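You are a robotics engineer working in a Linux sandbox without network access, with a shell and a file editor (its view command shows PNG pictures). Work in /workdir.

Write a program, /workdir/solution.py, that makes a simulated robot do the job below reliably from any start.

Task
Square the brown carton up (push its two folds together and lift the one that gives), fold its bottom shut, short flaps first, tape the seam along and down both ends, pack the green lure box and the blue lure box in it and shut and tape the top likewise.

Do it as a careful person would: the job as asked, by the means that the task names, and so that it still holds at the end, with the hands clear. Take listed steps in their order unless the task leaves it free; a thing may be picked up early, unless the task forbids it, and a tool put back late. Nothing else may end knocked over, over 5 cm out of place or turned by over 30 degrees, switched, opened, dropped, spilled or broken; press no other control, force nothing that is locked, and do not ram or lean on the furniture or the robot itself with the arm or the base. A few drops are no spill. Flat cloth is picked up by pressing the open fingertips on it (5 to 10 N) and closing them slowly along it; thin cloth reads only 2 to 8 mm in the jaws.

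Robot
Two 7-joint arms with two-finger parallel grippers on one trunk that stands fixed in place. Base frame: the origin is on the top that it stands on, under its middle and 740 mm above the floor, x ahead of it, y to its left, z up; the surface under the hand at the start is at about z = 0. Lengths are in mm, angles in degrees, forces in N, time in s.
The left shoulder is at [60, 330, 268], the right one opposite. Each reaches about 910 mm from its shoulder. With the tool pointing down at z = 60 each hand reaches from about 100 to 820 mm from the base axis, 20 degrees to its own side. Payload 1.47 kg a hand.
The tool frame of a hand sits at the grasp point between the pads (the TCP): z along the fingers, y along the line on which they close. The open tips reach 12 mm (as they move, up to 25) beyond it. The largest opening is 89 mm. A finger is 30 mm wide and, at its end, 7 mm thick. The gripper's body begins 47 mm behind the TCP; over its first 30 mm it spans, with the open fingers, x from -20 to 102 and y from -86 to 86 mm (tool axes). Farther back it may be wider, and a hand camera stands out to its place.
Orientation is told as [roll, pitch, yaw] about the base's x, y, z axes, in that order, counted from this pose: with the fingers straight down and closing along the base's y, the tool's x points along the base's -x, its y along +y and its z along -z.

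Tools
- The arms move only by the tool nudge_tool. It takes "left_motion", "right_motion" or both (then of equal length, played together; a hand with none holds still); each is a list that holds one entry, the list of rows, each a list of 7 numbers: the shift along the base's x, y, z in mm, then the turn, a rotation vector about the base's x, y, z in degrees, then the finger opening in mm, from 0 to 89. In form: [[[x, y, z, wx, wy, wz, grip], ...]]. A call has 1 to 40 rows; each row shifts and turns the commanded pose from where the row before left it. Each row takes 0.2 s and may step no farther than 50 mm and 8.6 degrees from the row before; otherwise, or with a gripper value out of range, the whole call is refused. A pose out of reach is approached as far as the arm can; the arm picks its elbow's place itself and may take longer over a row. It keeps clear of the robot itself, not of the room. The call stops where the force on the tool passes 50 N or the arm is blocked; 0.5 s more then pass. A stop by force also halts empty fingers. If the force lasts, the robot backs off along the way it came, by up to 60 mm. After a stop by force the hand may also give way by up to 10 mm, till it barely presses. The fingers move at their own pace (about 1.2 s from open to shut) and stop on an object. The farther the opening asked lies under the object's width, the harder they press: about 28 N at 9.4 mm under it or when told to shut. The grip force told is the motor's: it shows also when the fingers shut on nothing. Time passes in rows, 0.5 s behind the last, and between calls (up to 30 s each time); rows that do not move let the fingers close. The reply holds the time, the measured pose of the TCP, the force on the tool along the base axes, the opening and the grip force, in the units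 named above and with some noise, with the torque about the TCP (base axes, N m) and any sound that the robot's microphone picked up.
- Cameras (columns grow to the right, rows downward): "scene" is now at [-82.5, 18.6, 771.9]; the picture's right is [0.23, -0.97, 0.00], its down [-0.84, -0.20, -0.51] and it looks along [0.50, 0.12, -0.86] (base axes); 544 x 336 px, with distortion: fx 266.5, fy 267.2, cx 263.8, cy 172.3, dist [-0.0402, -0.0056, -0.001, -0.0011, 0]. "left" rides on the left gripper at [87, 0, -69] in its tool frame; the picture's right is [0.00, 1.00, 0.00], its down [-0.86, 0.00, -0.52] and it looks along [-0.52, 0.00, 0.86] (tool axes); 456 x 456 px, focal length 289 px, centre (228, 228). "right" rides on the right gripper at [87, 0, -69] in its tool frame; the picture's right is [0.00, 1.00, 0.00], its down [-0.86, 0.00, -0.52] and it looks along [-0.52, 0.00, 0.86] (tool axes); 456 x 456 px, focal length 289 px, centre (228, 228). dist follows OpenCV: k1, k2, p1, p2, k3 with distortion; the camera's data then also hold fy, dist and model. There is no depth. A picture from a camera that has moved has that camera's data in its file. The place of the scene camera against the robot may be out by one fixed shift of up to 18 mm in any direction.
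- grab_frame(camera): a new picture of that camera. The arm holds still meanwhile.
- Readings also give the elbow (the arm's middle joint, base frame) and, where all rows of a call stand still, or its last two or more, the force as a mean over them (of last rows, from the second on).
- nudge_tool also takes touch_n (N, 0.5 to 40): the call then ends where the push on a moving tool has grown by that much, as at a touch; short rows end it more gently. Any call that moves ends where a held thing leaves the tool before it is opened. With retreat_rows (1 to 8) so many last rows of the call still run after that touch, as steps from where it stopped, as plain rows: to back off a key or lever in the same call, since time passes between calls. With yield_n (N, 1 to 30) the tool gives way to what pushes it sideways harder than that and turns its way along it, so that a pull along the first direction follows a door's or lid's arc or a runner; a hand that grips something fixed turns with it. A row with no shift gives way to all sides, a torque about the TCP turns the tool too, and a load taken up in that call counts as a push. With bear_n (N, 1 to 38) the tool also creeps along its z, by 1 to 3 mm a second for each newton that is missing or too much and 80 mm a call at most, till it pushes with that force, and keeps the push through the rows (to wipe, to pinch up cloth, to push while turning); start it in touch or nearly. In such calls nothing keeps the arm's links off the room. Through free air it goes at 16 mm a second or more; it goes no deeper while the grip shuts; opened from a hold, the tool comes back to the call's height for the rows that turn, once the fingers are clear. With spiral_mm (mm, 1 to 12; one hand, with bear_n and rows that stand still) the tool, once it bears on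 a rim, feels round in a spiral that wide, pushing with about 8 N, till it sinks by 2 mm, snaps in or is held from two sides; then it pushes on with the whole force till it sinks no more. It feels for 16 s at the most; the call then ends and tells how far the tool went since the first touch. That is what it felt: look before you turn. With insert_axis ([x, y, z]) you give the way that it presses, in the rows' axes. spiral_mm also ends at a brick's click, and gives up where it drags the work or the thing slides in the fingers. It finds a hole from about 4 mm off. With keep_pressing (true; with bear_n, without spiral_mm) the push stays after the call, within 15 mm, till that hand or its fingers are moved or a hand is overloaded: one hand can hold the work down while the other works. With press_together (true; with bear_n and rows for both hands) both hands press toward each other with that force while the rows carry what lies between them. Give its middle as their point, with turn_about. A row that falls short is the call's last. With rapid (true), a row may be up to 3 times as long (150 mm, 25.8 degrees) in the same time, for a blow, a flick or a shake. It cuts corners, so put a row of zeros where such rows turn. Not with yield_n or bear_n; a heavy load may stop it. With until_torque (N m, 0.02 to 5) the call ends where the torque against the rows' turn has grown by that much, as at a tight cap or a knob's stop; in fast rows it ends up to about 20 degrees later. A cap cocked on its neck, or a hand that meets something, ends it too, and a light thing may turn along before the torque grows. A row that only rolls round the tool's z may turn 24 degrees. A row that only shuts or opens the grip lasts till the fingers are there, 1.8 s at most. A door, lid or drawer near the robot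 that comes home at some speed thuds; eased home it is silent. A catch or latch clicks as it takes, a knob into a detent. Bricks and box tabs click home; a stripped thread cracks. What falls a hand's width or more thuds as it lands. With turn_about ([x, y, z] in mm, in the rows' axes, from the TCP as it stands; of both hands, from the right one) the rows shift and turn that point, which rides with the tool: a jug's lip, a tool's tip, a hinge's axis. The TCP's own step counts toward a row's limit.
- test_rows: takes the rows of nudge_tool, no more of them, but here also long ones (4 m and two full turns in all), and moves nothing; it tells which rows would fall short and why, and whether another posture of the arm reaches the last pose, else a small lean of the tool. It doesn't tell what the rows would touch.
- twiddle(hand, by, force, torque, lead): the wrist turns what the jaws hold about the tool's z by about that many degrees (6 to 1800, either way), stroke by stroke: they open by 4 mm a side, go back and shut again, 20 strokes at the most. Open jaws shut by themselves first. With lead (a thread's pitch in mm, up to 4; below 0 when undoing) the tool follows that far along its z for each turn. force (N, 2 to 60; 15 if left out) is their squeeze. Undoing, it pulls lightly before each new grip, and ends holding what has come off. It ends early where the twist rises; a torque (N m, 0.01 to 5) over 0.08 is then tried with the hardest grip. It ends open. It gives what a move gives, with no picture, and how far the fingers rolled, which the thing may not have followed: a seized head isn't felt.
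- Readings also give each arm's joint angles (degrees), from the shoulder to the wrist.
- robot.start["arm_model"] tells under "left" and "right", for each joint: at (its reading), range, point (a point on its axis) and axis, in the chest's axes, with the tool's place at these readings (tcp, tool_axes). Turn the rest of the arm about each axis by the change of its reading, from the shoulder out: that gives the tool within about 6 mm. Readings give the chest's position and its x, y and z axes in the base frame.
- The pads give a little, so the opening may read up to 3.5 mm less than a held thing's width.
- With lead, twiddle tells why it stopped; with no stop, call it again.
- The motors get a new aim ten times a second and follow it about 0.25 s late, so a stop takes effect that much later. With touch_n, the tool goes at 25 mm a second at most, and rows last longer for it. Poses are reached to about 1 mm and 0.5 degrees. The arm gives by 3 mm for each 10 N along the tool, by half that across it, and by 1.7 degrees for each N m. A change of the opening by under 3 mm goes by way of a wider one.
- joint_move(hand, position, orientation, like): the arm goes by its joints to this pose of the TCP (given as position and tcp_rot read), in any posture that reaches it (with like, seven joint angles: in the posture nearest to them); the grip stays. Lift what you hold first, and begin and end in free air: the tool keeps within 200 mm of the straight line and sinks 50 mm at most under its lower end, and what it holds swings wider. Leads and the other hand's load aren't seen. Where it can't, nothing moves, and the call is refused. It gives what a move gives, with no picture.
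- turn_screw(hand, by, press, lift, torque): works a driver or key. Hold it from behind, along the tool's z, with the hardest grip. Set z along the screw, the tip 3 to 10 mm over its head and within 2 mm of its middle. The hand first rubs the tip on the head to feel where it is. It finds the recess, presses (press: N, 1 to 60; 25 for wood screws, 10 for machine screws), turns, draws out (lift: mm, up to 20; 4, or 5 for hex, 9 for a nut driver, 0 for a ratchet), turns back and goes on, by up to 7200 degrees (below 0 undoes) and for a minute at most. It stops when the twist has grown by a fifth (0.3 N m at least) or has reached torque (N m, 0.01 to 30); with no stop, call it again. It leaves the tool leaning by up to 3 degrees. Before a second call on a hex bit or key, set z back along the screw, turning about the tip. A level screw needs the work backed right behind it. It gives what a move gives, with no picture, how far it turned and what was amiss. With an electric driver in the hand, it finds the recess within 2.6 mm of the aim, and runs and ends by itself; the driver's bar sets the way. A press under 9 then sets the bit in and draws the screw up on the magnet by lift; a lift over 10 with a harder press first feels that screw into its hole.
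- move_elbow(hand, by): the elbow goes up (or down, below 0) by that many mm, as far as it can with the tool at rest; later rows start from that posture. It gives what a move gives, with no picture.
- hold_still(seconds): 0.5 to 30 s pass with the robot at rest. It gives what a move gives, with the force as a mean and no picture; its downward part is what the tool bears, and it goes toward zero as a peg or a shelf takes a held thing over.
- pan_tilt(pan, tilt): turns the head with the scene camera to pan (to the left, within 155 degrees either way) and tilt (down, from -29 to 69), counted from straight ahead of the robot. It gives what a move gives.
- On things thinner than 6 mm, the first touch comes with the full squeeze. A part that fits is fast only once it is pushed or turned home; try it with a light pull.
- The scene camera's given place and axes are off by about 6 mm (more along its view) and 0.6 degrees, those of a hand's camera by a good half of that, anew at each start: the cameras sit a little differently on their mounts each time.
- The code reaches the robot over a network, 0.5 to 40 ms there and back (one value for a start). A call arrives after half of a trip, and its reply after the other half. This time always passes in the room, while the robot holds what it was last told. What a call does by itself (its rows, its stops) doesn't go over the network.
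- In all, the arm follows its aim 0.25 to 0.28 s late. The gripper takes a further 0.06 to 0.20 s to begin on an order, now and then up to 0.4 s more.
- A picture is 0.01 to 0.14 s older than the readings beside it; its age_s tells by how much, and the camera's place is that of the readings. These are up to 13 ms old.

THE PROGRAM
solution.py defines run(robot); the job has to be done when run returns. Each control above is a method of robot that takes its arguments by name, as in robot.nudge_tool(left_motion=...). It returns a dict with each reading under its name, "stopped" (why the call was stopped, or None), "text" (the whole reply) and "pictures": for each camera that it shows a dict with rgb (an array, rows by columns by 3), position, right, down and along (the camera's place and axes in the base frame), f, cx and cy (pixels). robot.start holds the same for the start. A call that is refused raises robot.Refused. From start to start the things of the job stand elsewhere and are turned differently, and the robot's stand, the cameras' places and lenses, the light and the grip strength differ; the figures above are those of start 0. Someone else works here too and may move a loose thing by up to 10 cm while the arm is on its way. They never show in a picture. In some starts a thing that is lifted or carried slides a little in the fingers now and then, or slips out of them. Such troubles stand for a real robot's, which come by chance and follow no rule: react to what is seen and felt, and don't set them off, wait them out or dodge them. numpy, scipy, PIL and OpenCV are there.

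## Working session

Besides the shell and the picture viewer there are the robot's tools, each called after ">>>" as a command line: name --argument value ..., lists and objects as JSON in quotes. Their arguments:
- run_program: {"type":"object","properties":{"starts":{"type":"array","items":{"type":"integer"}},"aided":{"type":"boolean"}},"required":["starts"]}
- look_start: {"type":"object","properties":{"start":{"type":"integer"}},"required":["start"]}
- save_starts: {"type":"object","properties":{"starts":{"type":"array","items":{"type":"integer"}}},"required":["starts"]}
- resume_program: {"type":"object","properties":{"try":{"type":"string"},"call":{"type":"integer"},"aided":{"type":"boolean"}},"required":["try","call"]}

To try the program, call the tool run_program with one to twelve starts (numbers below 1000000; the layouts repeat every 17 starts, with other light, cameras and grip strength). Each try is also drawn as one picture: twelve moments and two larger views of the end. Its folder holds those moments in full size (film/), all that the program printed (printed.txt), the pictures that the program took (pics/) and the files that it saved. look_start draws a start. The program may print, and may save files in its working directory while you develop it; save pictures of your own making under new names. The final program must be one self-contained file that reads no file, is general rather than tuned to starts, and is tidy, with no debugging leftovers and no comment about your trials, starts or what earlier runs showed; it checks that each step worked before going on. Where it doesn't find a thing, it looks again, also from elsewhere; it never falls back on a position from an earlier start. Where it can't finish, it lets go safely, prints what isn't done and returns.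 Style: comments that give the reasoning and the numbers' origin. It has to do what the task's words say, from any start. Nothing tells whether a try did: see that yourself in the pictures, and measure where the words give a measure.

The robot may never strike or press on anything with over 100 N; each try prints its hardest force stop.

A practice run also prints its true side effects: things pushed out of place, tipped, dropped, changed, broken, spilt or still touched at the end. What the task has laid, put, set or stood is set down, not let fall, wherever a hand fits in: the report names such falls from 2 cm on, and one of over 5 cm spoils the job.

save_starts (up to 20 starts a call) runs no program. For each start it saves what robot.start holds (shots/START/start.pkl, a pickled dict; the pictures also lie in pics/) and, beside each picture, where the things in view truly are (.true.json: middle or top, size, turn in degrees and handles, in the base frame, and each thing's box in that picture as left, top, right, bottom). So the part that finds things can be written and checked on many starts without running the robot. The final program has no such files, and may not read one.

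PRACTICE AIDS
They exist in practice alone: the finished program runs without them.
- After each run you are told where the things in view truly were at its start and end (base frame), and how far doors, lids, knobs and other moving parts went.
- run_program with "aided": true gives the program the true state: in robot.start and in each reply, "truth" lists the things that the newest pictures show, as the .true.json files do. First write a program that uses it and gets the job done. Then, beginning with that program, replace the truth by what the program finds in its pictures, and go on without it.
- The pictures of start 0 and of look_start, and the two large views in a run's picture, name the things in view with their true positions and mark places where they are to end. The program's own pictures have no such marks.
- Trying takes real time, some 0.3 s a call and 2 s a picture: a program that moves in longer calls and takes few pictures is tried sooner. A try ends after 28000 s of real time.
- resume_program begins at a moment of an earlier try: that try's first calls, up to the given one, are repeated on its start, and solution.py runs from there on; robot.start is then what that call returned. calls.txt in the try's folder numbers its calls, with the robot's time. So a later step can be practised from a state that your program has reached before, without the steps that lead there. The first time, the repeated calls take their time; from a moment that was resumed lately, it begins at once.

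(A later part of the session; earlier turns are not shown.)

```bash
cd /workdir; sed -n 330,640p src/d_job.py
```

```text
        rig.go(LEFT, pinch, step=15)
        rig.set_grip(left=0)
        if not 2 < rig.width(LEFT) < 12:
            raise Trouble('the flap is not in the fingers')

        def set_down():
            if rig.holds(LEFT) and not rig.shift(LEFT, -Z * 220, step=4, touch_n=2):
                raise Trouble('the carton found no ground')

        rig.load[LEFT], self.put_back = np.array([[0, 0, 0, 20]]), set_down
        rig.go(LEFT, *righted, *turned, hanging)
        set_down()
        rig.load[LEFT], self.put_back = NO_LOAD, None
        rig.set_grip(left=50)
        rig.shift(LEFT, vec(20, 0, 100))
        rig.things['carton'] = Carton(aim, Y, HALF_OPEN).block()
        rig.rest(LEFT)
        if not self.eyes.stands():
            raise Trouble('the carton does not stand')

    def set_square(self):
        """The carton still stands as a rhomboid: shear it past square by its end flaps till it stays."""
        beyond = 40.        # creases that are held for 20 s spring back by about so much
        for _ in range(4):
            carton = self.eyes.standing(HALF_OPEN, OPEN, skews=SKEWS)
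            if abs(carton.skew) < 3.5 and carton.in_place():
                return
            self.make_room()
            self.shear(carton, 0 if abs(carton.skew) < 3.5 else -np.sign(carton.skew) * beyond)
            beyond += 2
        raise Trouble('the carton does not stay square')

    def shear(self, carton, skew):
        """Pinch both end flaps, shear the carton so far, and leave it square at the work place."""
        rig = self.rig

        def pinch(hand, middle, across, skew):
            along = rot(Z, 90 + skew) @ across
            return level(middle + along * SIDE[hand] * (LONG + CARD) / 2, 2 * HALF_OPEN - 13), upright(across)

        def way(hand, one, other):
            (a, b), (c, d), (e, f) = zip(one, other)
            return [pinch(hand, a + (b - a) * t, unit(c + (d - c) * t), e + (f - e) * t) for t in np.linspace(0, 1, 19)]

        found, beyond, square = (carton.middle, carton.across, carton.skew), (vec(230, WORK_PLACE[1], 0), X, skew), (WORK_PLACE, X, 0)
        rig.set_grip(left=70, right=70)
        for hand in HANDS:
            rig.travel(hand, [shifted(pinch(hand, *found), Z * 80)] + [pinch(hand, *state) for state in (found, beyond, square)], mind_other=False)
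        rig.move({hand: [shifted(pinch(hand, *found), Z * 35)] for hand in HANDS})
        if rig.move({hand: [pinch(hand, *found)] for hand in HANDS}, step=5, touch_n=5):
            raise Trouble('the fingers landed on a flap')
        rig.set_grip(left=0, right=0)
        if not all(2 < rig.width(hand) < 7 for hand in HANDS):
            raise Trouble('the flaps are not in the fingers')
        if skew:
            rig.move({hand: way(hand, found, beyond) for hand in HANDS})
            rig.wait(20)
        rig.move({hand: way(hand, beyond if skew else found, square) for hand in HANDS})
        rig.set_grip(left=50, right=50)
        rig.move({hand: [shifted(rig.pose[hand], Z * 80)] for hand in HANDS})
        rig.things['carton'] = Carton(WORK_PLACE, Y, HALF_OPEN).block()
        rig.rest(RIGHT, LEFT)

    # ----- the flaps -----

    def fold_pair(self, carton, outward, lean, opening, radius, angle, back):
        """Fold two facing flaps at once, so that the pushes cancel and the light carton stays put."""
        rig = self.rig

        def at(hand, angle):
            return carton.on_flap(outward[hand], upright(outward[hand], lean), angle, radius, opening)

        rig.set_grip(left=opening, right=opening)
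        for hand in (RIGHT, LEFT):
            rig.travel(hand, [shifted(at(hand, 0), outward[hand] * 20 + Z * 70), at(hand, 0), at(hand, angle)])
        rig.move({hand: [shifted(at(hand, 0), outward[hand] * 15)]
                  + [at(hand, a) for a in np.arange(0, angle + 1, 6)] for hand in HANDS})
        rig.wait(3)
        if min(np.linalg.norm(rig.force(hand)) for hand in HANDS) < 2:
            raise Trouble('a hand has missed its flap')
        rig.move({hand: [at(hand, a) for a in np.linspace(angle, back, 8)]
                  + [shifted(at(hand, back), outward[hand] * 30 + Z * 100)] for hand in HANDS})
        rig.rest(RIGHT, LEFT)

    def fold_bottom(self):
        """Creases give back 65 degrees, and the long flaps jam on short ones that stand up by over 5."""
        carton = self.carton(HALF_OPEN, OPEN, SHORT_IN, AJAR)
        if carton.flaps != AJAR:
            self.fold_pair(carton, {LEFT: carton.along, RIGHT: -carton.along}, 12, 0, 60, 150, 65)
            carton = self.carton(HALF_OPEN, OPEN, SHORT_IN)
            if carton.flaps != SHORT_IN:
                raise Trouble('the short flaps stay up')
        self.fold_pair(carton, {LEFT: -carton.ahead, RIGHT: carton.ahead}, 14, 60, 52, 78, 35)
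        if self.carton(HALF_OPEN, SHORT_IN, AJAR).flaps != AJAR:
            raise Trouble('the long flaps stay up')

    def fold_top(self):
        """The goods leave no room to fold the short flaps past flat, so they spring up again unless
        the left hand holds them down until the far long flap lies over them."""
        rig = self.rig
        carton = self.carton(HALF_SHUT, OPEN, AJAR)
        along, ahead = carton.along, carton.ahead

        def holder(angle):      # its left finger folds the left flap; at the end its right one is on the other
            radius = np.interp(angle, (45, 90), (64, 67.5))
            tips = carton.at(-20, (LONG + CARD) / 2 - radius * sin(angle) - 44.5 + 2 * cos(angle),
                             carton.waist + SHORT_CREASE + radius * cos(angle) + 2 * sin(angle))
            return on_tips(tips, upright(ahead, -20), 89)

        def short(angle):       # between the left hand and the far flap, whose edge its knuckles must miss
            return carton.on_flap(-along, upright(-along, 30), angle, np.interp(angle, (45, 90), (62, 56)), aside=16)

        def far(angle):
            return carton.on_flap(ahead, upright(ahead, 28), angle, 64, aside=-70)

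        def near(angle):
            return carton.on_flap(-ahead, upright(-ahead, 14), angle, 52, 60, aside=-70)

        rig.set_grip(left=89, right=0)
        rig.travel(LEFT, [shifted(holder(0), along * 15 + Z * 80), holder(0), holder(97)])
        rig.travel(RIGHT, [shifted(short(0), Z * 80 - along * 20), short(0), short(97)])
        rig.move({LEFT: [shifted(holder(0), along * 15)] + [holder(a) for a in np.linspace(0, 45, 9)],
                  RIGHT: [shifted(short(0), -along * 15)] + [short(a) for a in np.linspace(0, 45, 9)]})
        rig.go(RIGHT, *[short(a) for a in np.linspace(50, 93, 9)])
        rig.go(LEFT, *[holder(a) for a in np.linspace(50, 93, 9)])
        rig.go(RIGHT, shifted(short(93), Z * 25 - along * 10), shifted(short(93), Z * 140 - along * 70), step=25)
        rig.press(LEFT, -Z, HOLD_FORCE, 3, 30)
        rig.travel(RIGHT, [shifted(far(0), ahead * 20 + Z * 70), far(0), far(50)], mind_other=False)
        rig.go(RIGHT, shifted(far(0), ahead * 15))
        if rig.go(RIGHT, *[far(a) for a in np.linspace(0, 54, 14)], touch_n=15):      # a crease alone takes 8
            raise Trouble('the far flap jams on a short one')
        rig.go(LEFT, shifted(rig.pose[LEFT], Z * 20 - ahead * 7), shifted(rig.pose[LEFT], Z * 110 - ahead * 35 + along * 40), step=15)
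        rig.go(RIGHT, *[far(a) for a in np.linspace(60, 88, 6)])
        rig.press(RIGHT, -Z, HOLD_FORCE, 3, 20)
        rig.set_grip(left=60)
        rig.travel(LEFT, [shifted(near(0), Z * 70 - ahead * 25), near(0), near(78)], mind_other=False)
        rig.go(LEFT, shifted(near(0), -ahead * 20), *[near(a) for a in np.linspace(0, 78, 14)])
        rig.wait(3)
        if np.linalg.norm(rig.force(LEFT)) < 2:
            raise Trouble('a hand has missed its flap')
        rig.move({hand: [flap(a) for a in np.linspace(78, 35, 8)] + [shifted(flap(35), outward * 20 + Z * 100)]
                  for hand, flap, outward in ((LEFT, near, -ahead), (RIGHT, far, ahead))})
        rig.rest(RIGHT, LEFT)
        if self.carton(HALF_SHUT, OPEN, AJAR).flaps != AJAR:
            raise Trouble('the long flaps stay up')

    # ----- taping -----

    def reach_gun(self, way_for, opening):
        """Hover at the first of the poses that way_for gives for the gun's place, and look again from there."""
        rig = self.rig
        place = self.eyes.gun()
        rig.set_grip(right=opening)
        rig.travel(RIGHT, way_for(*place))
        seen = self.eyes.gun(search=False)
        if np.linalg.norm(seen[0] - place[0]) > 25 or seen[1] @ place[1] < cos(12):
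            raise Trouble('the tape gun is not where it was')
        return seen

    def slide_gun(self, goal):
        """Draw the gun over the bench by its knob, which the fingers can pinch from any side."""
        rig = self.rig

        def way_for(origin, forward, turn):
            stops = [(at + gun_axes(to) @ ROLL_AT, to) for at, to in ((origin, forward), goal)]
            if forward @ goal[1] < cos(45):
                stops[1:1] = (TURNING_PLACE, forward), (TURNING_PLACE, goal[1])
            way = [on_tips(knob + Z * ROLL_TOP, upright(rot(Z, turn) @ to), 40) for knob, to in stops]
            return [shifted(way[0], Z * 70), *way, shifted(way[-1], Z * 50)]

        place = self.eyes.gun()
        turn = max(range(-150, 181, 30), key=lambda turn: min(rig.margin(RIGHT, way_for(*place, turn)), 30) - abs(turn) / 30)
        _, start, *way, _ = way_for(*self.reach_gun(lambda *place: way_for(*place, turn), 50), turn)
        rig.go(RIGHT, shifted(start, Z * 14))
        if not rig.go(RIGHT, shifted(start, -Z * 8), step=2, touch_n=3):
            raise Trouble('the fingers did not meet the tape gun')
        rig.shift(RIGHT, Z * 1.5)       # the tips reach farther as they shut
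        rig.set_grip(right=0)
        if abs(rig.width(RIGHT) - 2 * KNOB_RADIUS) > 5:
            raise Trouble('the knob of the tape gun is not in the fingers')
        rig.go(RIGHT, *[(level(tcp, rig.pose[RIGHT][0][2]), axes) for tcp, axes in way], step=10)
        rig.set_grip(right=50)
        rig.shift(RIGHT, Z * 70)
        rig.rest(RIGHT)

    def fetch_gun(self, waist):
        """See that the gun lies on its plate, to the right of the work. One that has slipped out may lie anyhow."""
        for _ in range(6):
            try:
                origin, forward = self.eyes.gun(search=False)
                axes = gun_axes(forward)
            except Trouble:
                self.eyes.standing(waist, SHUT, AJAR)       # it may have knocked the carton aside
                views = self.eyes.all_round()
                origin, axes = self.eyes.fallen_gun(views)
            up, others = axes[2, 2], [block for name, block in self.rig.things.items() if name != 'gun']
            if up > cos(10) and origin[1] < -440 and axes[:, 0] @ GUN_STATION[1] > cos(45):
                return
            with contextlib.suppress(OutOfReach):
                if up > cos(10):
                    self.slide_gun(GUN_STATION)
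                    continue
                if abs(up) < sin(15):
                    self.tip_gun(origin, axes, others)
                    continue
                if up < -cos(15):
                    self.flip_gun(origin, axes, others, views)
                    continue
            # It leans on something, or lies where there is no room to work on it.
            self.let_go()
            top = origin + axes @ (ROLL_AT + Z * 29) + Z * (29 * abs(up) + 34 * np.hypot(*axes[2, :2]))    # the tips straddle the roll
            self.drag(top, TURNING_PLACE, level(axes[:, 0]), np.clip(wrap(yaw_of(GUN_STATION[1]) - yaw_of(axes[:, 0])), -40, 40), 16)
        raise Trouble('the tape gun does not come to lie as it should')

    def tip_gun(self, origin, axes, others):
        """Push the gun from its edge over onto its plate. So high up, it tips before it slides."""
        rig = self.rig
        push, start = -unit(level(axes[:, 2])), origin + axes @ (ROLL_AT + Z * 82) + Z * 34
        tools = [upright(rot(Z, turn) @ push, lean) for lean in (0, 25, -25) for turn in (180, 0, 90, -90)]
        ways = [[on_tips(start + by, tool) for by in (Z * 120, 0, push * 95)] for tool in tools if tool[:, 2] @ push > -.1]
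        rig.set_grip(right=0)
        if any(rig.go(RIGHT, pose, step=5, touch_n=10) for pose in ways[rig.travel_best(RIGHT, ways, others)][1:]):
            raise OutOfReach('there is no room to tip the tape gun over')
        rig.shift(RIGHT, Z * 130)
        rig.rest(RIGHT)

    def flip_gun(self, origin, axes, others, views):
        """Pinch the handle's end and lift it: the gun swivels between the pads till it hangs nose down.
        From there it can be laid on either side."""
        rig = self.rig

        def way_for(origin, axes, sign, lean):
            forward, roll = unit(level(axes[:, 0])), origin + axes @ ROLL_AT
            tool = upright(forward * sign, lean)
            grasp = backed_off((origin + axes @ GUN_END, tool), 10)     # mid-pad
            grasp = shifted(grasp, Z * max(on_tips(Z * 2, tool, 22)[0][2] - grasp[0][2], 0))
            # It hangs 290 long, and from the left it must pass over the carton.
            hanging = vec(min(roll[0], 370), roll[1], 340 if roll[1] < -170 else 490), upright(forward * sign)
            return [backed_off(grasp, 90), grasp, shifted(grasp, Z * 10), hanging]

        def room(grasp):
            balls = np.vstack([OPEN_JAWS, HAND_BALLS])
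            roll = origin + axes @ (ROLL_AT + Z * 29), axes, vec(ROLL_RADIUS, ROLL_RADIUS, 29)
            return min((block_distance(grasp[0] + balls[:, :3] @ grasp[1].T, block) - balls[:, 3]).min() for block in [roll, *ROOM, *others])

        pinches = [(sign, lean) for lean in (0, 15, -15, 30, -30, 45, -45) for sign in (1, -1)
                   if room(way_for(origin, axes, sign, lean)[1]) > LEAST_MARGIN]
        ways = [way_for(origin, axes, *pinch) for pinch in pinches]
        rig.set_grip(right=70)
        sign, lean = pinches[rig.travel_best(RIGHT, ways, others)]
        seen = self.eyes.fallen_gun(views + [self.eyes.picture(RIGHT, NOT_GUN)])
        if np.linalg.norm(seen[0] - origin) > 30 or np.linalg.norm(turn_between(axes, seen[1])) > 30:
            raise Trouble('the tape gun is not where it was')
        before, grasp, *lift = way_for(*seen, sign, lean)
        rig.go(RIGHT, before)
        if rig.go(RIGHT, grasp, step=5, touch_n=6):
            raise Trouble('the fingers landed on something by the tape gun')
        rig.set_grip(right=0)
        if abs(rig.width(RIGHT) - HANDLE_SIZE[1]) > 4:
            raise Trouble('the tape gun is not in the fingers')
        del rig.things['gun']
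        rig.load[RIGHT] = np.array([[0, 0, 70, 25], [0, 0, 165, 70], [0, 0, 245, 45]])
        self.put_back = lambda: rig.holds(RIGHT) and self.lay_gun(-sign)
        rig.go(RIGHT, *lift, step=15, settle=4)
        self.put_back()

    def lay_gun(self, sign):
        """Lower the hanging gun onto its nose at the station, and lay its handle back. sign tells whether
        the camera is then toward its nose."""
        rig = self.rig
        place, forward = GUN_STATION
        axes = gun_axes(forward)

        def at(t, lean):
            """The nose is drawn along a little, for it would jam if it were pushed."""
            pinch = place + axes @ (ROLLER_AT + rot(Y, (1 - t) * 80) @ (GUN_END - ROLLER_AT)) + Z * 35 * (1 - t) ** 2
            return backed_off((pinch, upright(forward * sign, -lean * sign)), 10)

        # The pads' friction holds it off plumb by up to 30 degrees; swinging the hand puts that on the right side.
        way = [shifted(at(0, -22), Z * 20 - forward * 50), shifted(at(0, 40), Z * 20)]
        way += [at(t, 40 - 30 * t ** 2) for t in np.linspace(0, 1, 13)]
        rig.travel(RIGHT, way)
        rig.go(RIGHT, *way[1:], step=12)
        self.put_back, rig.load[RIGHT] = None, NO_LOAD
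        rig.set_grip(right=60)
        rig.go(RIGHT, backed_off(rig.pose[RIGHT], 90), step=25)
        self.eyes.note_gun(place, axes)
        rig.rest(RIGHT)

    def take_gun(self):
        rig = self.rig

        def way_for(origin, forward):
            grasp = origin + gun_axes(forward) @ GUN_GRASP, upright(forward, -GUN_SLANT)
            return [shifted(backed_off(grasp, 45), Z * 45), backed_off(grasp, 45), grasp, shifted(grasp, GUN_LIFT)]

        origin, forward = self.eyes.gun()
        if rig.margin(RIGHT, way_for(origin, forward)) < 12 or origin[0] > 300:
            self.slide_gun(GUN_STATION)
        place = self.reach_gun(way_for, 60)
        _, before, grasp, lifted = way_for(*place)
        rig.go(RIGHT, before)
        if rig.go(RIGHT, grasp, step=5, touch_n=6):
            raise Trouble('the fingers landed on the tape gun')
        rig.set_grip(right=0)
        if abs(rig.width(RIGHT) - HANDLE_SIZE[1]) > 4:
            raise Trouble('the tape gun is not in the fingers')
        self.hold_gun(*self.eyes.held_gun(on_bench=True))
        del rig.things['gun']
        self.put_back = lambda: rig.holds(RIGHT) and self.return_gun(*place)
        rig.go(RIGHT, lifted, step=25, settle=4)
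```

```bash
cd /workdir; sed -n 640,910p src/d_job.py; cat src/e_run.py
```

```text
        rig.go(RIGHT, lifted, step=25, settle=4)

    def hold_gun(self, slant, grasp):
        origin, axes = self.gun_in_hand = gun_in_hand(slant, grasp)
        self.rig.load[RIGHT] = np.array([[*(origin + axes @ vec(*at)), radius] for *at, radius in GUN_BALLS])

    def check_gun(self):
        """The gun may have turned or slid in the fingers, and tape only takes if the roller lies flat."""
        slant, grasp = self.eyes.held_gun()
        self.hold_gun(slant, grasp)
        if abs(slant - GUN_SLANT) > 8 or np.linalg.norm(grasp - GUN_GRASP) > 12:
            raise Trouble('the tape gun has slid in the fingers')

    def return_gun(self, place, forward):
        rig = self.rig
        with contextlib.suppress(Trouble):
            self.hold_gun(*self.eyes.held_gun())
        origin, axes = self.gun_in_hand
        tool = gun_axes(forward) @ axes.T
        end = place - tool @ origin, tool
        rig.travel(RIGHT, [shifted(end, GUN_LIFT), shifted(end, Z * 20), end, backed_off(end, 45)])
        rig.go(RIGHT, shifted(end, Z * 20), step=30)
        if not rig.shift(RIGHT, -Z * 45, step=3, touch_n=5):
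            raise Trouble('the tape gun found no ground')
        self.put_back, rig.load[RIGHT] = None, NO_LOAD
        rig.set_grip(right=55)
        rig.go(RIGHT, backed_off(rig.pose[RIGHT], 40), shifted(backed_off(rig.pose[RIGHT], 45), Z * 50), step=25)
        self.eyes.note_gun(place, gun_axes(forward))
        rig.rest(RIGHT)

    def tidy_gun(self):
        self.fetch_gun(HALF_SHUT)
        for _ in range(3):
            origin, forward = self.eyes.gun()
            if np.linalg.norm(origin - self.gun_home[0]) < 25 and forward @ self.gun_home[1] > cos(15):
                return
            self.slide_gun(self.gun_home)
        raise Trouble('the tape gun is not back in its place')

    def gun_at(self, carton, along, height, rise):
        """The right hand's pose for the roller's middle over the seam's line and above the top. The gun
        moves to the right, and its handle has risen so far from that way."""
        forward, axle = carton.along * cos(rise) - Z * sin(rise), np.cross(carton.along, Z)
        origin, axes = self.gun_in_hand
        tool = np.column_stack([forward, np.cross(axle, forward), axle]) @ axes.T
        return carton.at(0, along, carton.top + height) - tool @ (origin + axes @ ROLLER_AT), tool

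    def roll(self, by, count, push, stiffness, free):
        """Roll along in some stretches, and set the roller's push anew after each."""
        rig, force = self.rig, TOP_FORCE if push[2] else END_FORCE
        try:
            rig.press(RIGHT, push, force, stiffness, 35, free)
            for _ in range(3):      # tape rips off the roll as soon as it has taken
                if 'rip' not in rig.sounds:
                    rig.shift(RIGHT, push, settle=3)
            for _ in range(count):
                rig.shift(RIGHT, by / count, step=6, settle=3)
                rig.press(RIGHT, push, force, stiffness, 12, free)
        except Trouble:
            if rig.holds(RIGHT):        # part the tape while the carton is still held
                rig.go(RIGHT, shifted(rig.pose[RIGHT], -push * 30), shifted(rig.pose[RIGHT], Z * 110 - level(push) * 80), step=20)
            raise

    def bring_gun(self, carton):
        """To the start of the tack, in a posture from which the whole strip can be laid as well."""
        stations = [(-70, 90, 45), (-10, 12, 45), (-190, 80, 45), *TO_LEFT_END, (ROLLER_OUT, 15, 80), (-END, 12, 45),
                    (-ROLLER_OUT, -TAIL, 40), (-ROLLER_OUT - 110, 110, 40)]
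        self.rig.travel(RIGHT, [self.gun_at(carton, *station) for station in stations], mind_other=False)

    def tack(self, carton):
        """The left hand shuts the long flaps, and a short piece of tape takes over from it."""
        rig = self.rig

        def shutting(angle):
            """A fingertip on each long flap, 50 from its crease."""
            opening = min(SHORT - 100 * sin(angle), 89)
            return on_tips(carton.at(0, 80, carton.top + 50 * cos(angle)), upright(carton.along, 14), opening), opening

        rig.set_grip(left=89)
        rig.travel(LEFT, [shifted(shutting(0)[0], Z * 60), shutting(90)[0]])
        for angle in (30, 45, 57, 70, 85):
            pose, opening = shutting(angle)
            rig.go(LEFT, pose, grip=opening, step=8)
        rig.hold_down(LEFT, 30)
        if abs(rig.measured(LEFT)[0][2] - shutting(90)[0][0][2]) > 7:
            raise Trouble('the long flaps do not lie flat')
        self.bring_gun(carton)
        self.check_gun()
        rig.go(RIGHT, self.gun_at(carton, -10, 22, 45), step=25)
        rig.sounds.clear()
        self.roll(-carton.along * 90, 2, -Z, 1.8, self.tare(RIGHT))
        rig.go(RIGHT, self.gun_at(carton, -110, 30, 45), self.gun_at(carton, -190, 80, 45), step=20)
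        rig.shift(LEFT, Z * 60, step=20)
        if rig.sounds.count('rip') < 2:       # the roll gives one for about each 25 mm
            raise Trouble('the tape did not take')
        carton.flaps = SHUT
        rig.things['carton'] = carton.block()

    def strip(self, carton):
        """One strip up the left end, along the seam and down the right end."""
        rig = self.rig
        way, out = -carton.along, ROLLER_OUT

        def through(*stations, step):
            rig.go(RIGHT, *[self.gun_at(carton, *station) for station in stations], step=step)

        # The left hand bears on the near flap's crease, where the gun passes it.
        hold = on_tips(carton.at(-66, 20, carton.top), upright(-carton.ahead, 28), 89)
        rig.set_grip(left=89)
        rig.travel(LEFT, [shifted(hold, Z * 60), hold])
        rig.go(LEFT, shifted(hold, Z * 3), step=15)
        rig.hold_down(LEFT, 30)
        self.check_gun()
        through(*TO_LEFT_END, step=30)
        free = self.tare(RIGHT)
        rig.sounds.clear()
        self.roll(Z * (TAIL - 12), 2, way, 1.2, free)
        # Round each corner the roller is lifted off, for it would jam on the step between wall and flaps.
        through((out + 4, -12, 92), (out + 4, 18, 80), (END - 17, 18, 55), step=12)
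        began, heard = rig.sounds[-1:] == ['rip'], len(rig.sounds)
        self.roll(way * (2 * END - 30), 5, -Z, 1.9, free)
        through((13 - END, 18, 50), (-out - 4, 18, 40), (-out - 4, -13, 40), step=12)
        whole = began and 'snap' not in rig.sounds[heard:]
        rig.sounds.clear()
        self.roll(-Z * (TAIL - 13), 2, -way, 1.7, free)
        self.strip_laid = whole and rig.sounds[:1] == ['rip']
        # Drawn off the wall, the tape parts on the blade.
        through((-out - 30, -TAIL, 40), (-out - 80, 70 - TAIL, 40), (-out - 110, 110, 40), step=20)
        rig.go(LEFT, shifted(hold, Z * 30), shifted(hold, Z * 80), step=20)
        rig.rest(LEFT)
        if not self.strip_laid:
            raise Trouble('the tape did not run from end to end')

    def tape(self, waist):
        self.fetch_gun(waist)
        if not self.strip_laid:
            tacked = self.eyes.taped(self.carton(waist, AJAR)).sum() >= 5
            self.take_gun()
            carton = self.eyes.standing(waist, SHUT if tacked else AJAR)
            if tacked:
                self.bring_gun(carton)
            else:
                self.tack(carton)
            self.strip(carton)
            self.put_back()
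        whole = self.eyes.taped(self.eyes.standing(waist, SHUT)).all()
        self.strip_laid = False
        if not whole:
            raise Trouble('the seam is not taped all along')

    # ----- turning over and packing -----

    def carton(self, waist, *stages):
        """The standing carton. If it has been pushed from the work place, it is taken back there first."""
        carton = self.eyes.standing(waist, *stages)
        if not carton.in_place():
            self.make_room()
            self.carry_carton(carton)
            carton = self.eyes.standing(waist, *stages)
        return carton

    def carry_carton(self, carton, roll=0):
        """Squeeze the end walls between the fingertips and take the carton to the work place. On the
        way it may roll toward the robot, by 180 degrees or by the last 90 of them."""
        rig = self.rig
        squeeze = {LEFT: 0., RIGHT: 0.}
        # Its middle goes just high enough for its corners and the hands to clear the bench.
        heights = {0: carton.waist + vec(0, 10, 10, 10, 10), 90: (carton.waist, 100, 110, 90, HALF_SHUT + 10),
                   180: (HALF_OPEN, 155, 155, 125, HALF_SHUT + 10)}[roll]

        def at(hand, t, gap=0.):
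            # The wrists stay above and ahead of the fingertips all the way, so the hands tilt over
            # from one edge of their tips to the other.
            yaw, rolled = rot(Z, wrap(90 - yaw_of(carton.along)) * t), 180 - roll * (1 - t) if roll else 0
            inward, up = -SIDE[hand] * (yaw @ carton.along), yaw @ rot(carton.along, 20 - rolled) @ Z
            tilt = np.interp(rolled, (0, 76, 180), (45, 0, -38)) if roll else 70
            axes, edge = attitude(inward * cos(tilt) - up * sin(tilt), -up), 15 * np.sign(tilt)
            middle = level(carton.middle + (WORK_PLACE - carton.middle) * t, np.interp(t, (0, .15, .5, .8, 1), heights))
            if roll == 180:     # farther out, or the wrists would come too near the shoulders
                middle += X * 50 * sin(rolled)
            if roll == 90:      # the hands begin level, and hold it above its middle to keep off the bench
                middle += yaw @ rot(carton.along, -90 * t) @ Z * 25
            touch = middle - inward * (END + gap - squeeze[hand]) + up * edge
            return touch - axes @ vec(-edge, 0, tip_length(60)), axes

        def keep_squeeze(t, most):
            for _ in range(10):
                missing = 14 - sum(SIDE[hand] * rig.force(hand)[1] for hand in HANDS) / 2
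                if abs(missing) < 2.5:
                    return
                for hand in HANDS:
                    squeeze[hand] += np.clip(missing / 5, -2, 2)
                if squeeze[LEFT] > most:
                    break
                rig.move({hand: [at(hand, t)] for hand in HANDS}, settle=2)
            raise Trouble('the hands have no hold on the carton')

        def set_down():
            free = sum(rig.force(hand)[2] for hand in HANDS)
            room = min((middles[:, 2] - radii).min() for middles, radii in map(rig.balls, HANDS))
            for _ in range(int(room / 2)):
                rig.move({hand: [shifted(rig.pose[hand], -Z * 2)] for hand in HANDS}, settle=3)
                if sum(rig.force(hand)[2] for hand in HANDS) > free + 3:
                    break
            self.put_back = None
            rig.move({hand: [shifted(rig.pose[hand], Y * SIDE[hand] * 25), shifted(rig.pose[hand], vec(0, SIDE[hand] * 45, 130))]
                      for hand in HANDS}, step=20)

        rig.set_grip(left=60, right=60)
        for hand in HANDS:
            rig.travel(hand, [shifted(at(hand, 0, 40), Z * 80)] + [at(hand, t) for t in np.linspace(0, 1, 13)])
        rig.move({hand: [at(hand, 0, 25), at(hand, 0, 4)] for hand in HANDS}, step=20)
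        rig.move({hand: [at(hand, 0)] for hand in HANDS}, step=2, settle=2)
        self.put_back = set_down
        keep_squeeze(0, 15)
        most = squeeze[LEFT] + 7        # if it takes more, the fingertips have slid off the walls
        for leg in np.linspace(0, 1, 31)[1:].reshape(6, 5):
            rig.move({hand: [at(hand, t) for t in leg] for hand in HANDS}, step=15, settle=2)
            keep_squeeze(leg[-1], most)
        set_down()
        rig.things['carton'] = Carton(WORK_PLACE, Y, HALF_SHUT if roll else carton.waist).block()
        rig.rest(RIGHT, LEFT)

    def turn_over(self):
        """If it slides in the hands on the way, it is set down on a long wall and rolled on from there."""
        for _ in range(4):
            self.make_room()
            carton = self.eyes.standing(HALF_OPEN, SHUT)      # its outline is much the same whichever side is up
            if self.eyes.taped(carton).mean() > .5:
                roll = 180
            elif self.eyes.wall_up(carton):
                roll, carton = 90, Carton(carton.at((HALF_SHUT - HALF_OPEN) / 2, 0, 0), carton.along, SHORT / 2 + CARD)
            else:
                return
            self.carry_carton(carton, roll if carton.in_place() else 0)
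        raise Trouble('the carton has not turned over')

    def pack(self, name):
        """The knuckles are as wide as the carton, and would lift it on their way out. So the hand goes
        in turned by 30 degrees, which leaves 4 mm on each side, and one box lies on the other."""
        rig = self.rig
        for _ in range(3):
            carton = self.carton(HALF_SHUT, OPEN)
            middle, along = carton.at(0, 0, 2 * CARD + LURE_BOX[2] * (LURES.index(name) + .5)), rot(Z, 30) @ carton.along
            if name in self.over_carton and self.eyes.holds_lure(carton, name):
                break
            plan = self.plan_lure(name, [(middle - carton.along * 6 * sign, along * sign) for sign in (1, -1)], 190, (0,))
            if plan[0] < 5:
                self.set_aside(name)
                continue
            self.over_carton.add(name)
            hand = self.carry_lure(name, plan, 190, 56)
            seen = self.eyes.lure_below(hand, lure_block(middle, along))
            rig.rest(hand)
            if seen:
                break
        else:
            raise Trouble(f'the {name} lure box is not in the carton')
        rig.things[name] = lure_block(middle, along)
        self.loose.remove(name)

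    def steps(self):
        return [('look over the bench', self.survey), ('slide the carton into place and set the head camera', self.aim_camera),
                ('square the carton up', self.square_up), ('stand it bottom up', self.stand_up),
                ('set it square', self.set_square), ('fold the bottom', self.fold_bottom),
                ('tape the bottom', lambda: self.tape(HALF_OPEN)),
                ('turn the carton over', self.turn_over), ('pack the green lure box', lambda: self.pack('green')),
                ('pack the blue lure box', lambda: self.pack('blue')), ('fold the top', self.fold_top),
                ('tape the top', lambda: self.tape(HALF_SHUT)), ('put the tape gun back', self.tidy_gun)]


def run(robot):
    """Do the steps in their order. Each looks first, so one that went wrong is simply tried again."""
    job = Job(robot)
    steps = job.steps()
    for index, (name, step) in enumerate(steps):
        for _ in range(ATTEMPTS):
            try:
                step()
                break
            except (Trouble, robot.Refused) as trouble:
                print(f'Could not {name}: {trouble}.')
                job.recover()
        else:
            print('Not done:', '; '.join(name for name, _ in steps[index:]))
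            return
    print('The carton is packed and taped.')
```

```bash
cd /workdir/dev; cat harness.py; echo ------; cat h_cycles.py; echo ------; cat h_flip.py; echo -----; cat h_drop.py; echo ----; cat h_tails.py h_noleaf.py
```

```text
_log=open('log.txt','w')
np.set_printoptions(precision=1,suppress=True,linewidth=220)
def log(*a):
    _log.write(' '.join(f'{v:.1f}' if isinstance(v,float) else str(v) for v in a)+'\n'); _log.flush()
_N=[0];_STEP=[0];_T={}
_call=Rig.call
def _brief():
    out=[]
    for n,t in _T.items():
        if 'brown carton ' in n and 'now' in t:
            if 'left wall' in n or 'right wall' in n or (abs(t['now'])<4 and 'flap' in n): continue
            out.append(''.join(w[0] for w in n.replace('brown carton ','').split())+f":{t['now']}")
        elif n=='brown carton' or 'lure' in n or 'gun' in n: out.append(f"{n[:5]}@{[int(v) for v in t['centre']]}y{t['yaw']:.0f}t{t.get('tilt',0):.0f}".replace(' ',''))
    return ' '.join(sorted(out))
def _logged(self,control,**k):
    n=len(self.sounds); r=_call(self,control,**k); _N[0]+=1
    if control=='grab_frame':
        import pickle
        _T.clear(); _T.update({t['name']:t for t in r.get('truth',[])})
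        pickle.dump(dict(camera=k['camera'],pic=r['pictures'][k['camera']],last={a:b for a,b in self.last.items() if a not in('pictures','text')},step=_STEP[0],things=dict(self.things),load=dict(self.load),cal=(_JOB[0].eyes.correction,_JOB[0].eyes.bench)),open(f'frame_{_N[0]:03d}.pkl','wb'))
        log(f"#{_N[0]} {self.last['time_s']:.0f}s pic",k['camera'],_brief())
    else:
        hs=[h for h in HANDS if h+'_motion' in k or k.get('hand')==h]
        log(f"#{_N[0]} {r['time_s']:.0f}s",control[:5],*[f"{h[0].upper()} {np.round(self.measured(h)[0]).astype(int)} F{self.force(h)} w{self.width(h)}"+(f" g{self.last[h+'_grip_force']:.0f}" if self.opening[h]==0 else '')+(f" q{self.posture(h).astype(int)}" if control=='joint_move' else '') for h in hs],
            {a:b for a,b in k.items() if a in('touch_n','bear_n')} or '',*self.sounds[n:],'' if not r['stopped'] else 'STOP '+r['stopped'][11:75], '')
        if 'out of reach' in r['text']: log('   !!',[l for l in r['text'].split('\n') if 'out of reach' in l],self.posture(LEFT),self.posture(RIGHT))
    return r
Rig.call=_logged
def _f(v):
    if isinstance(v,Carton): return f'{v.middle[:2]} y{yaw_of(v.along):.1f} skew{v.skew:.1f} {v.flaps}'
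    if isinstance(v,(tuple,list)): return '('+' '.join(_f(x) for x in v)+')'
    if isinstance(v,np.ndarray): return f'y{yaw_of(v):.1f}' if v.shape==(3,) and abs(np.linalg.norm(v)-1)<1e-6 else ''.join(str(int(x)) for x in v) if v.dtype==bool else str(v) if v.ndim==1 else '..'
    return f'{v:.2f}' if isinstance(v,(float,np.floating)) else str(v)
def _spy(cls,name):
    f=getattr(cls,name)
    def g(*a,**k):
        r=f(*a,**k); log('   >',name,*[x for x in a[1:2] if isinstance(x,str)],_f(r)); return r
    setattr(cls,name,g)
for _n in('find_lying','find_standing','find_lure','find_gun'): _spy(View,_n)
for _n in('fallen_gun','wall_up','taped','lure_below','holds_lure','held_gun'): _spy(Eyes,_n)
for _n in('plan_lure','parking_place','drag'): _spy(Job,_n)
_JOB=[None]; _init=Job.__init__; _steps=Job.steps
def _i(self,robot): _init(self,robot); _JOB[0]=self
Job.__init__=_i
def _wrap(i,name,f):
    def g():
        import traceback
        log('=====',i,name,'call',_N[0]); _STEP[0]=i
        try: f(); after(_JOB[0],i)
        except Trouble as t:
            log('TROUBLE',t,[f.line[:60] for f in traceback.extract_tb(t.__traceback__)[1:3]]); _JOB[0].rig.call('grab_frame',camera='scene'); raise
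    return name,g
def _s(self):
    if FIRST: prepare(self)
    return [_wrap(i,*s) for i,s in enumerate(_steps(self)) if FIRST<=i<=LAST]
Job.steps=_s
def after(job,i): pass
_run=run
def run(robot):
    import pickle,traceback
    if 'arm_model' not in robot.start or 'chest position' not in robot.start:
        d=pickle.load(open('/workdir/shots/7/start.pkl','rb'))
        for k in('arm_model','chest position'): robot.start.setdefault(k,d[k])
    _N[0]=CALL0
    try: _run(robot); log('===== end call',_N[0])
    except Exception:
        log(*[l for l in traceback.format_exc().split('\n') if '~~' not in l and '^^' not in l and 'File' not in l][-7:]); log('Traceback')
def prepare(job):
    import pickle,glob
    d=pickle.load(open([f for f in sorted(glob.glob(f'/workdir/runs/{FROM}/frame_*.pkl')) if int(f[-7:-4])<=CALL0][-1],'rb'))
    job.eyes.correction,job.eyes.bench=d['cal']; job.rig.things=d['things']; job.gun_home=GUN_STATION
    job.loose=list(LURES)[max(0,min(2,FIRST-8)):]
    for h in HANDS:
        if job.rig.last[h+'_grip_force']>10: job.rig.opening[h]=0
------

# practice only: drop the gun from taping poses again and again and fetch it
def _truth(job):
    for cam in('scene',RIGHT):
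        t=[t for t in job.rig.call('grab_frame',camera=cam).get('truth',[]) if 'gun' in t['name']]
        if t: return t[0]['centre'],t[0]['yaw'],t[0]['tilt']
def _cycles(self):
    rig=self.rig; rs=np.random.RandomState(int(abs(self.gun_home[0][0]*1000))%9999)
    for k in range(CYCLES):
        self.carton(HALF_OPEN,SHUT,AJAR)
        try: self.take_gun()
        except Trouble as t:
            log('TROUBLE take',t); self.recover(); self.fetch_gun(HALF_OPEN); self.take_gun()
        carton=self.eyes.standing(HALF_OPEN,AJAR,SHUT)
        if k==0: self.tack(carton); rig.rest(LEFT); st=(-190,80,45)
        else:
            st=(-ROLLER_OUT-rs.uniform(55,110),rs.uniform(0,70),rs.uniform(35,50))
            rig.travel(RIGHT,[self.gun_at(carton,*st)])
        rig.load[RIGHT]=NO_LOAD; self.put_back=None
        with contextlib.suppress(Trouble): rig.shift(RIGHT,vec(0,-40,60)*rs.uniform(.3,1),grip=89,step=rs.uniform(10,30))
        rig.wait(2); self.recover(); t0=rig.last['time_s']
        log('DROP',k,_truth(self))
        for a in range(4):
            try: self.fetch_gun(HALF_OPEN); break
            except (Trouble,rig.robot.Refused) as t: log('TROUBLE',t); self.recover()
        else: log('LOST',k,_truth(self)); return
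        log('FETCHED',k,_truth(self),rig.last['time_s']-t0)
_s0=Job.steps
Job.steps=lambda self:_s0(self)+[_wrap(6,'cycles',lambda:_once(self))]
def _once(self):
    try: _cycles(self)
    except Trouble as t: log('CYCLE TROUBLE',t); self.recover()
CYCLES=4
for _n in('slide_gun','hang_gun','lay_gun'): _spy(Job,_n)
------

# practice only: hang the gun, lay it, and log its true pose on the way
def _gt(r):
    t=[t for t in r.get('truth',[]) if 'gun' in t['name']]
    if not t: return None
    t=t[0]; h=vec(*t['handles'][0])-t['centre']
    return f"c{t['centre']} handle{h} yaw{t['yaw']} tilt{t['tilt']}"
_go=Rig.go; _FILM=[True]
def _go2(self,hand,*poses,**k):
    if _FILM[0] and k.get('step') in(12,15) and hand==RIGHT and len(self.load[RIGHT])==3:
        self.call('pan_tilt',pan=-50,tilt=45)
        pts=[p for a,b in zip([self.pose[hand],*poses],poses) for p in blend(a,b,steps_between(a,b,70,20))]
        for p in pts:
            _go(self,hand,p,**k); M=self.last['right_moment']; r=self.call('grab_frame',camera='scene')
            log('     gun',_gt(r),'M',M,'fingers',self.measured(RIGHT)[1][:,2]*10)
        self.call('pan_tilt',pan=0,tilt=62)
        return False
    return _go(self,hand,*poses,**k)
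Rig.go=_go2
def _flip(self):
    rig=self.rig; Eyes.standing=lambda *a,**k:None
    self.slide_gun(GUN_STATION)
    for sign in (1,-1):
        o,f=self.eyes.gun(); views=self.eyes.all_round()
        self.lay_gun(sign*self.hang_gun(o,gun_axes(f),views))
        log('LAID',sign,_gt(rig.call('grab_frame',camera=RIGHT)))
    self.fetch_gun(HALF_OPEN)
    log('FETCHED',_gt(rig.call('grab_frame',camera=RIGHT)))
_s0=Job.steps
Job.steps=lambda self:_s0(self)+[_wrap(6,'flip',lambda:_once(self))]
def _once(self):
    try: _flip(self)
    except Trouble as t: log('CYCLE TROUBLE',t); self.recover()
for _n in('slide_gun','hang_gun','lay_gun'): _spy(Job,_n)
-----

# practice only: after the bottom is folded, let the gun go at a chosen moment of the taping
_mv=Rig.move; _DR={'n':0,'done':False}
_gun_at=Job.gun_at
def _which(): return int(abs(_JOB[0].gun_home[0][0]*100))%len(_SPOTS)
_SPOTS=[((-ROLLER_OUT-80,70-TAIL,40),.55),((ROLLER_OUT+4,18,80),.9),((-190,80,45),.5),((-ROLLER_OUT-80,70-TAIL,40),.55),((-ROLLER_OUT-110,110,40),.8),((-100,60,45),.9)]
def _ga(self,carton,*st):
    p=_gun_at(self,carton,*st)
    if np.allclose(st,_SPOTS[_which()][0]): _DR['pose']=p
    return p
Job.gun_at=_ga
def _move(self,paths,*a,**k):
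    if not _DR['done'] and RIGHT in paths and 'pose' in _DR and self.holds(RIGHT):
        hit=[i for i,p in enumerate(paths[RIGHT]) if p is _DR['pose']]
        if hit:
            i=hit[0]; prev=paths[RIGHT][i-1] if i else self.pose[RIGHT]
            mid=blend(prev,paths[RIGHT][i],20)[int(_SPOTS[_which()][1]*20)-1]
            _DR['done']=True
            _mv(self,{RIGHT:paths[RIGHT][:i]+[mid]},*a,**k)
            self.load[RIGHT]=NO_LOAD; self.set_grip(right=60); self.wait(2); self.set_grip(right=0)
            raise Trouble(f'DROPPED at spot {_which()}')
    return _mv(self,paths,*a,**k)
Rig.move=_move
----
def _look(job,hand,place,side,lean):
    axes=upright(side,lean)
    job.rig.travel(hand,[(place-axes@vec(87,0,-69),axes)]); job.rig.call('grab_frame',camera=hand); job.rig.rest(hand)
def after(job,i):
    try:
        if i==0 and LEAF:
            for y in(-250,-80): _look(job,RIGHT,vec(420,y,290),-X,22)
        if i in(6,11):
            c=job.eyes.standing(HALF_OPEN if i==6 else HALF_SHUT,SHUT)
            for h in HANDS: _look(job,h,c.at(0,SIDE[h]*(END+170),c.top+110),c.along*SIDE[h],15)
    except Trouble as t: log('look failed',t)
LEAF=True
LEAF=False
```

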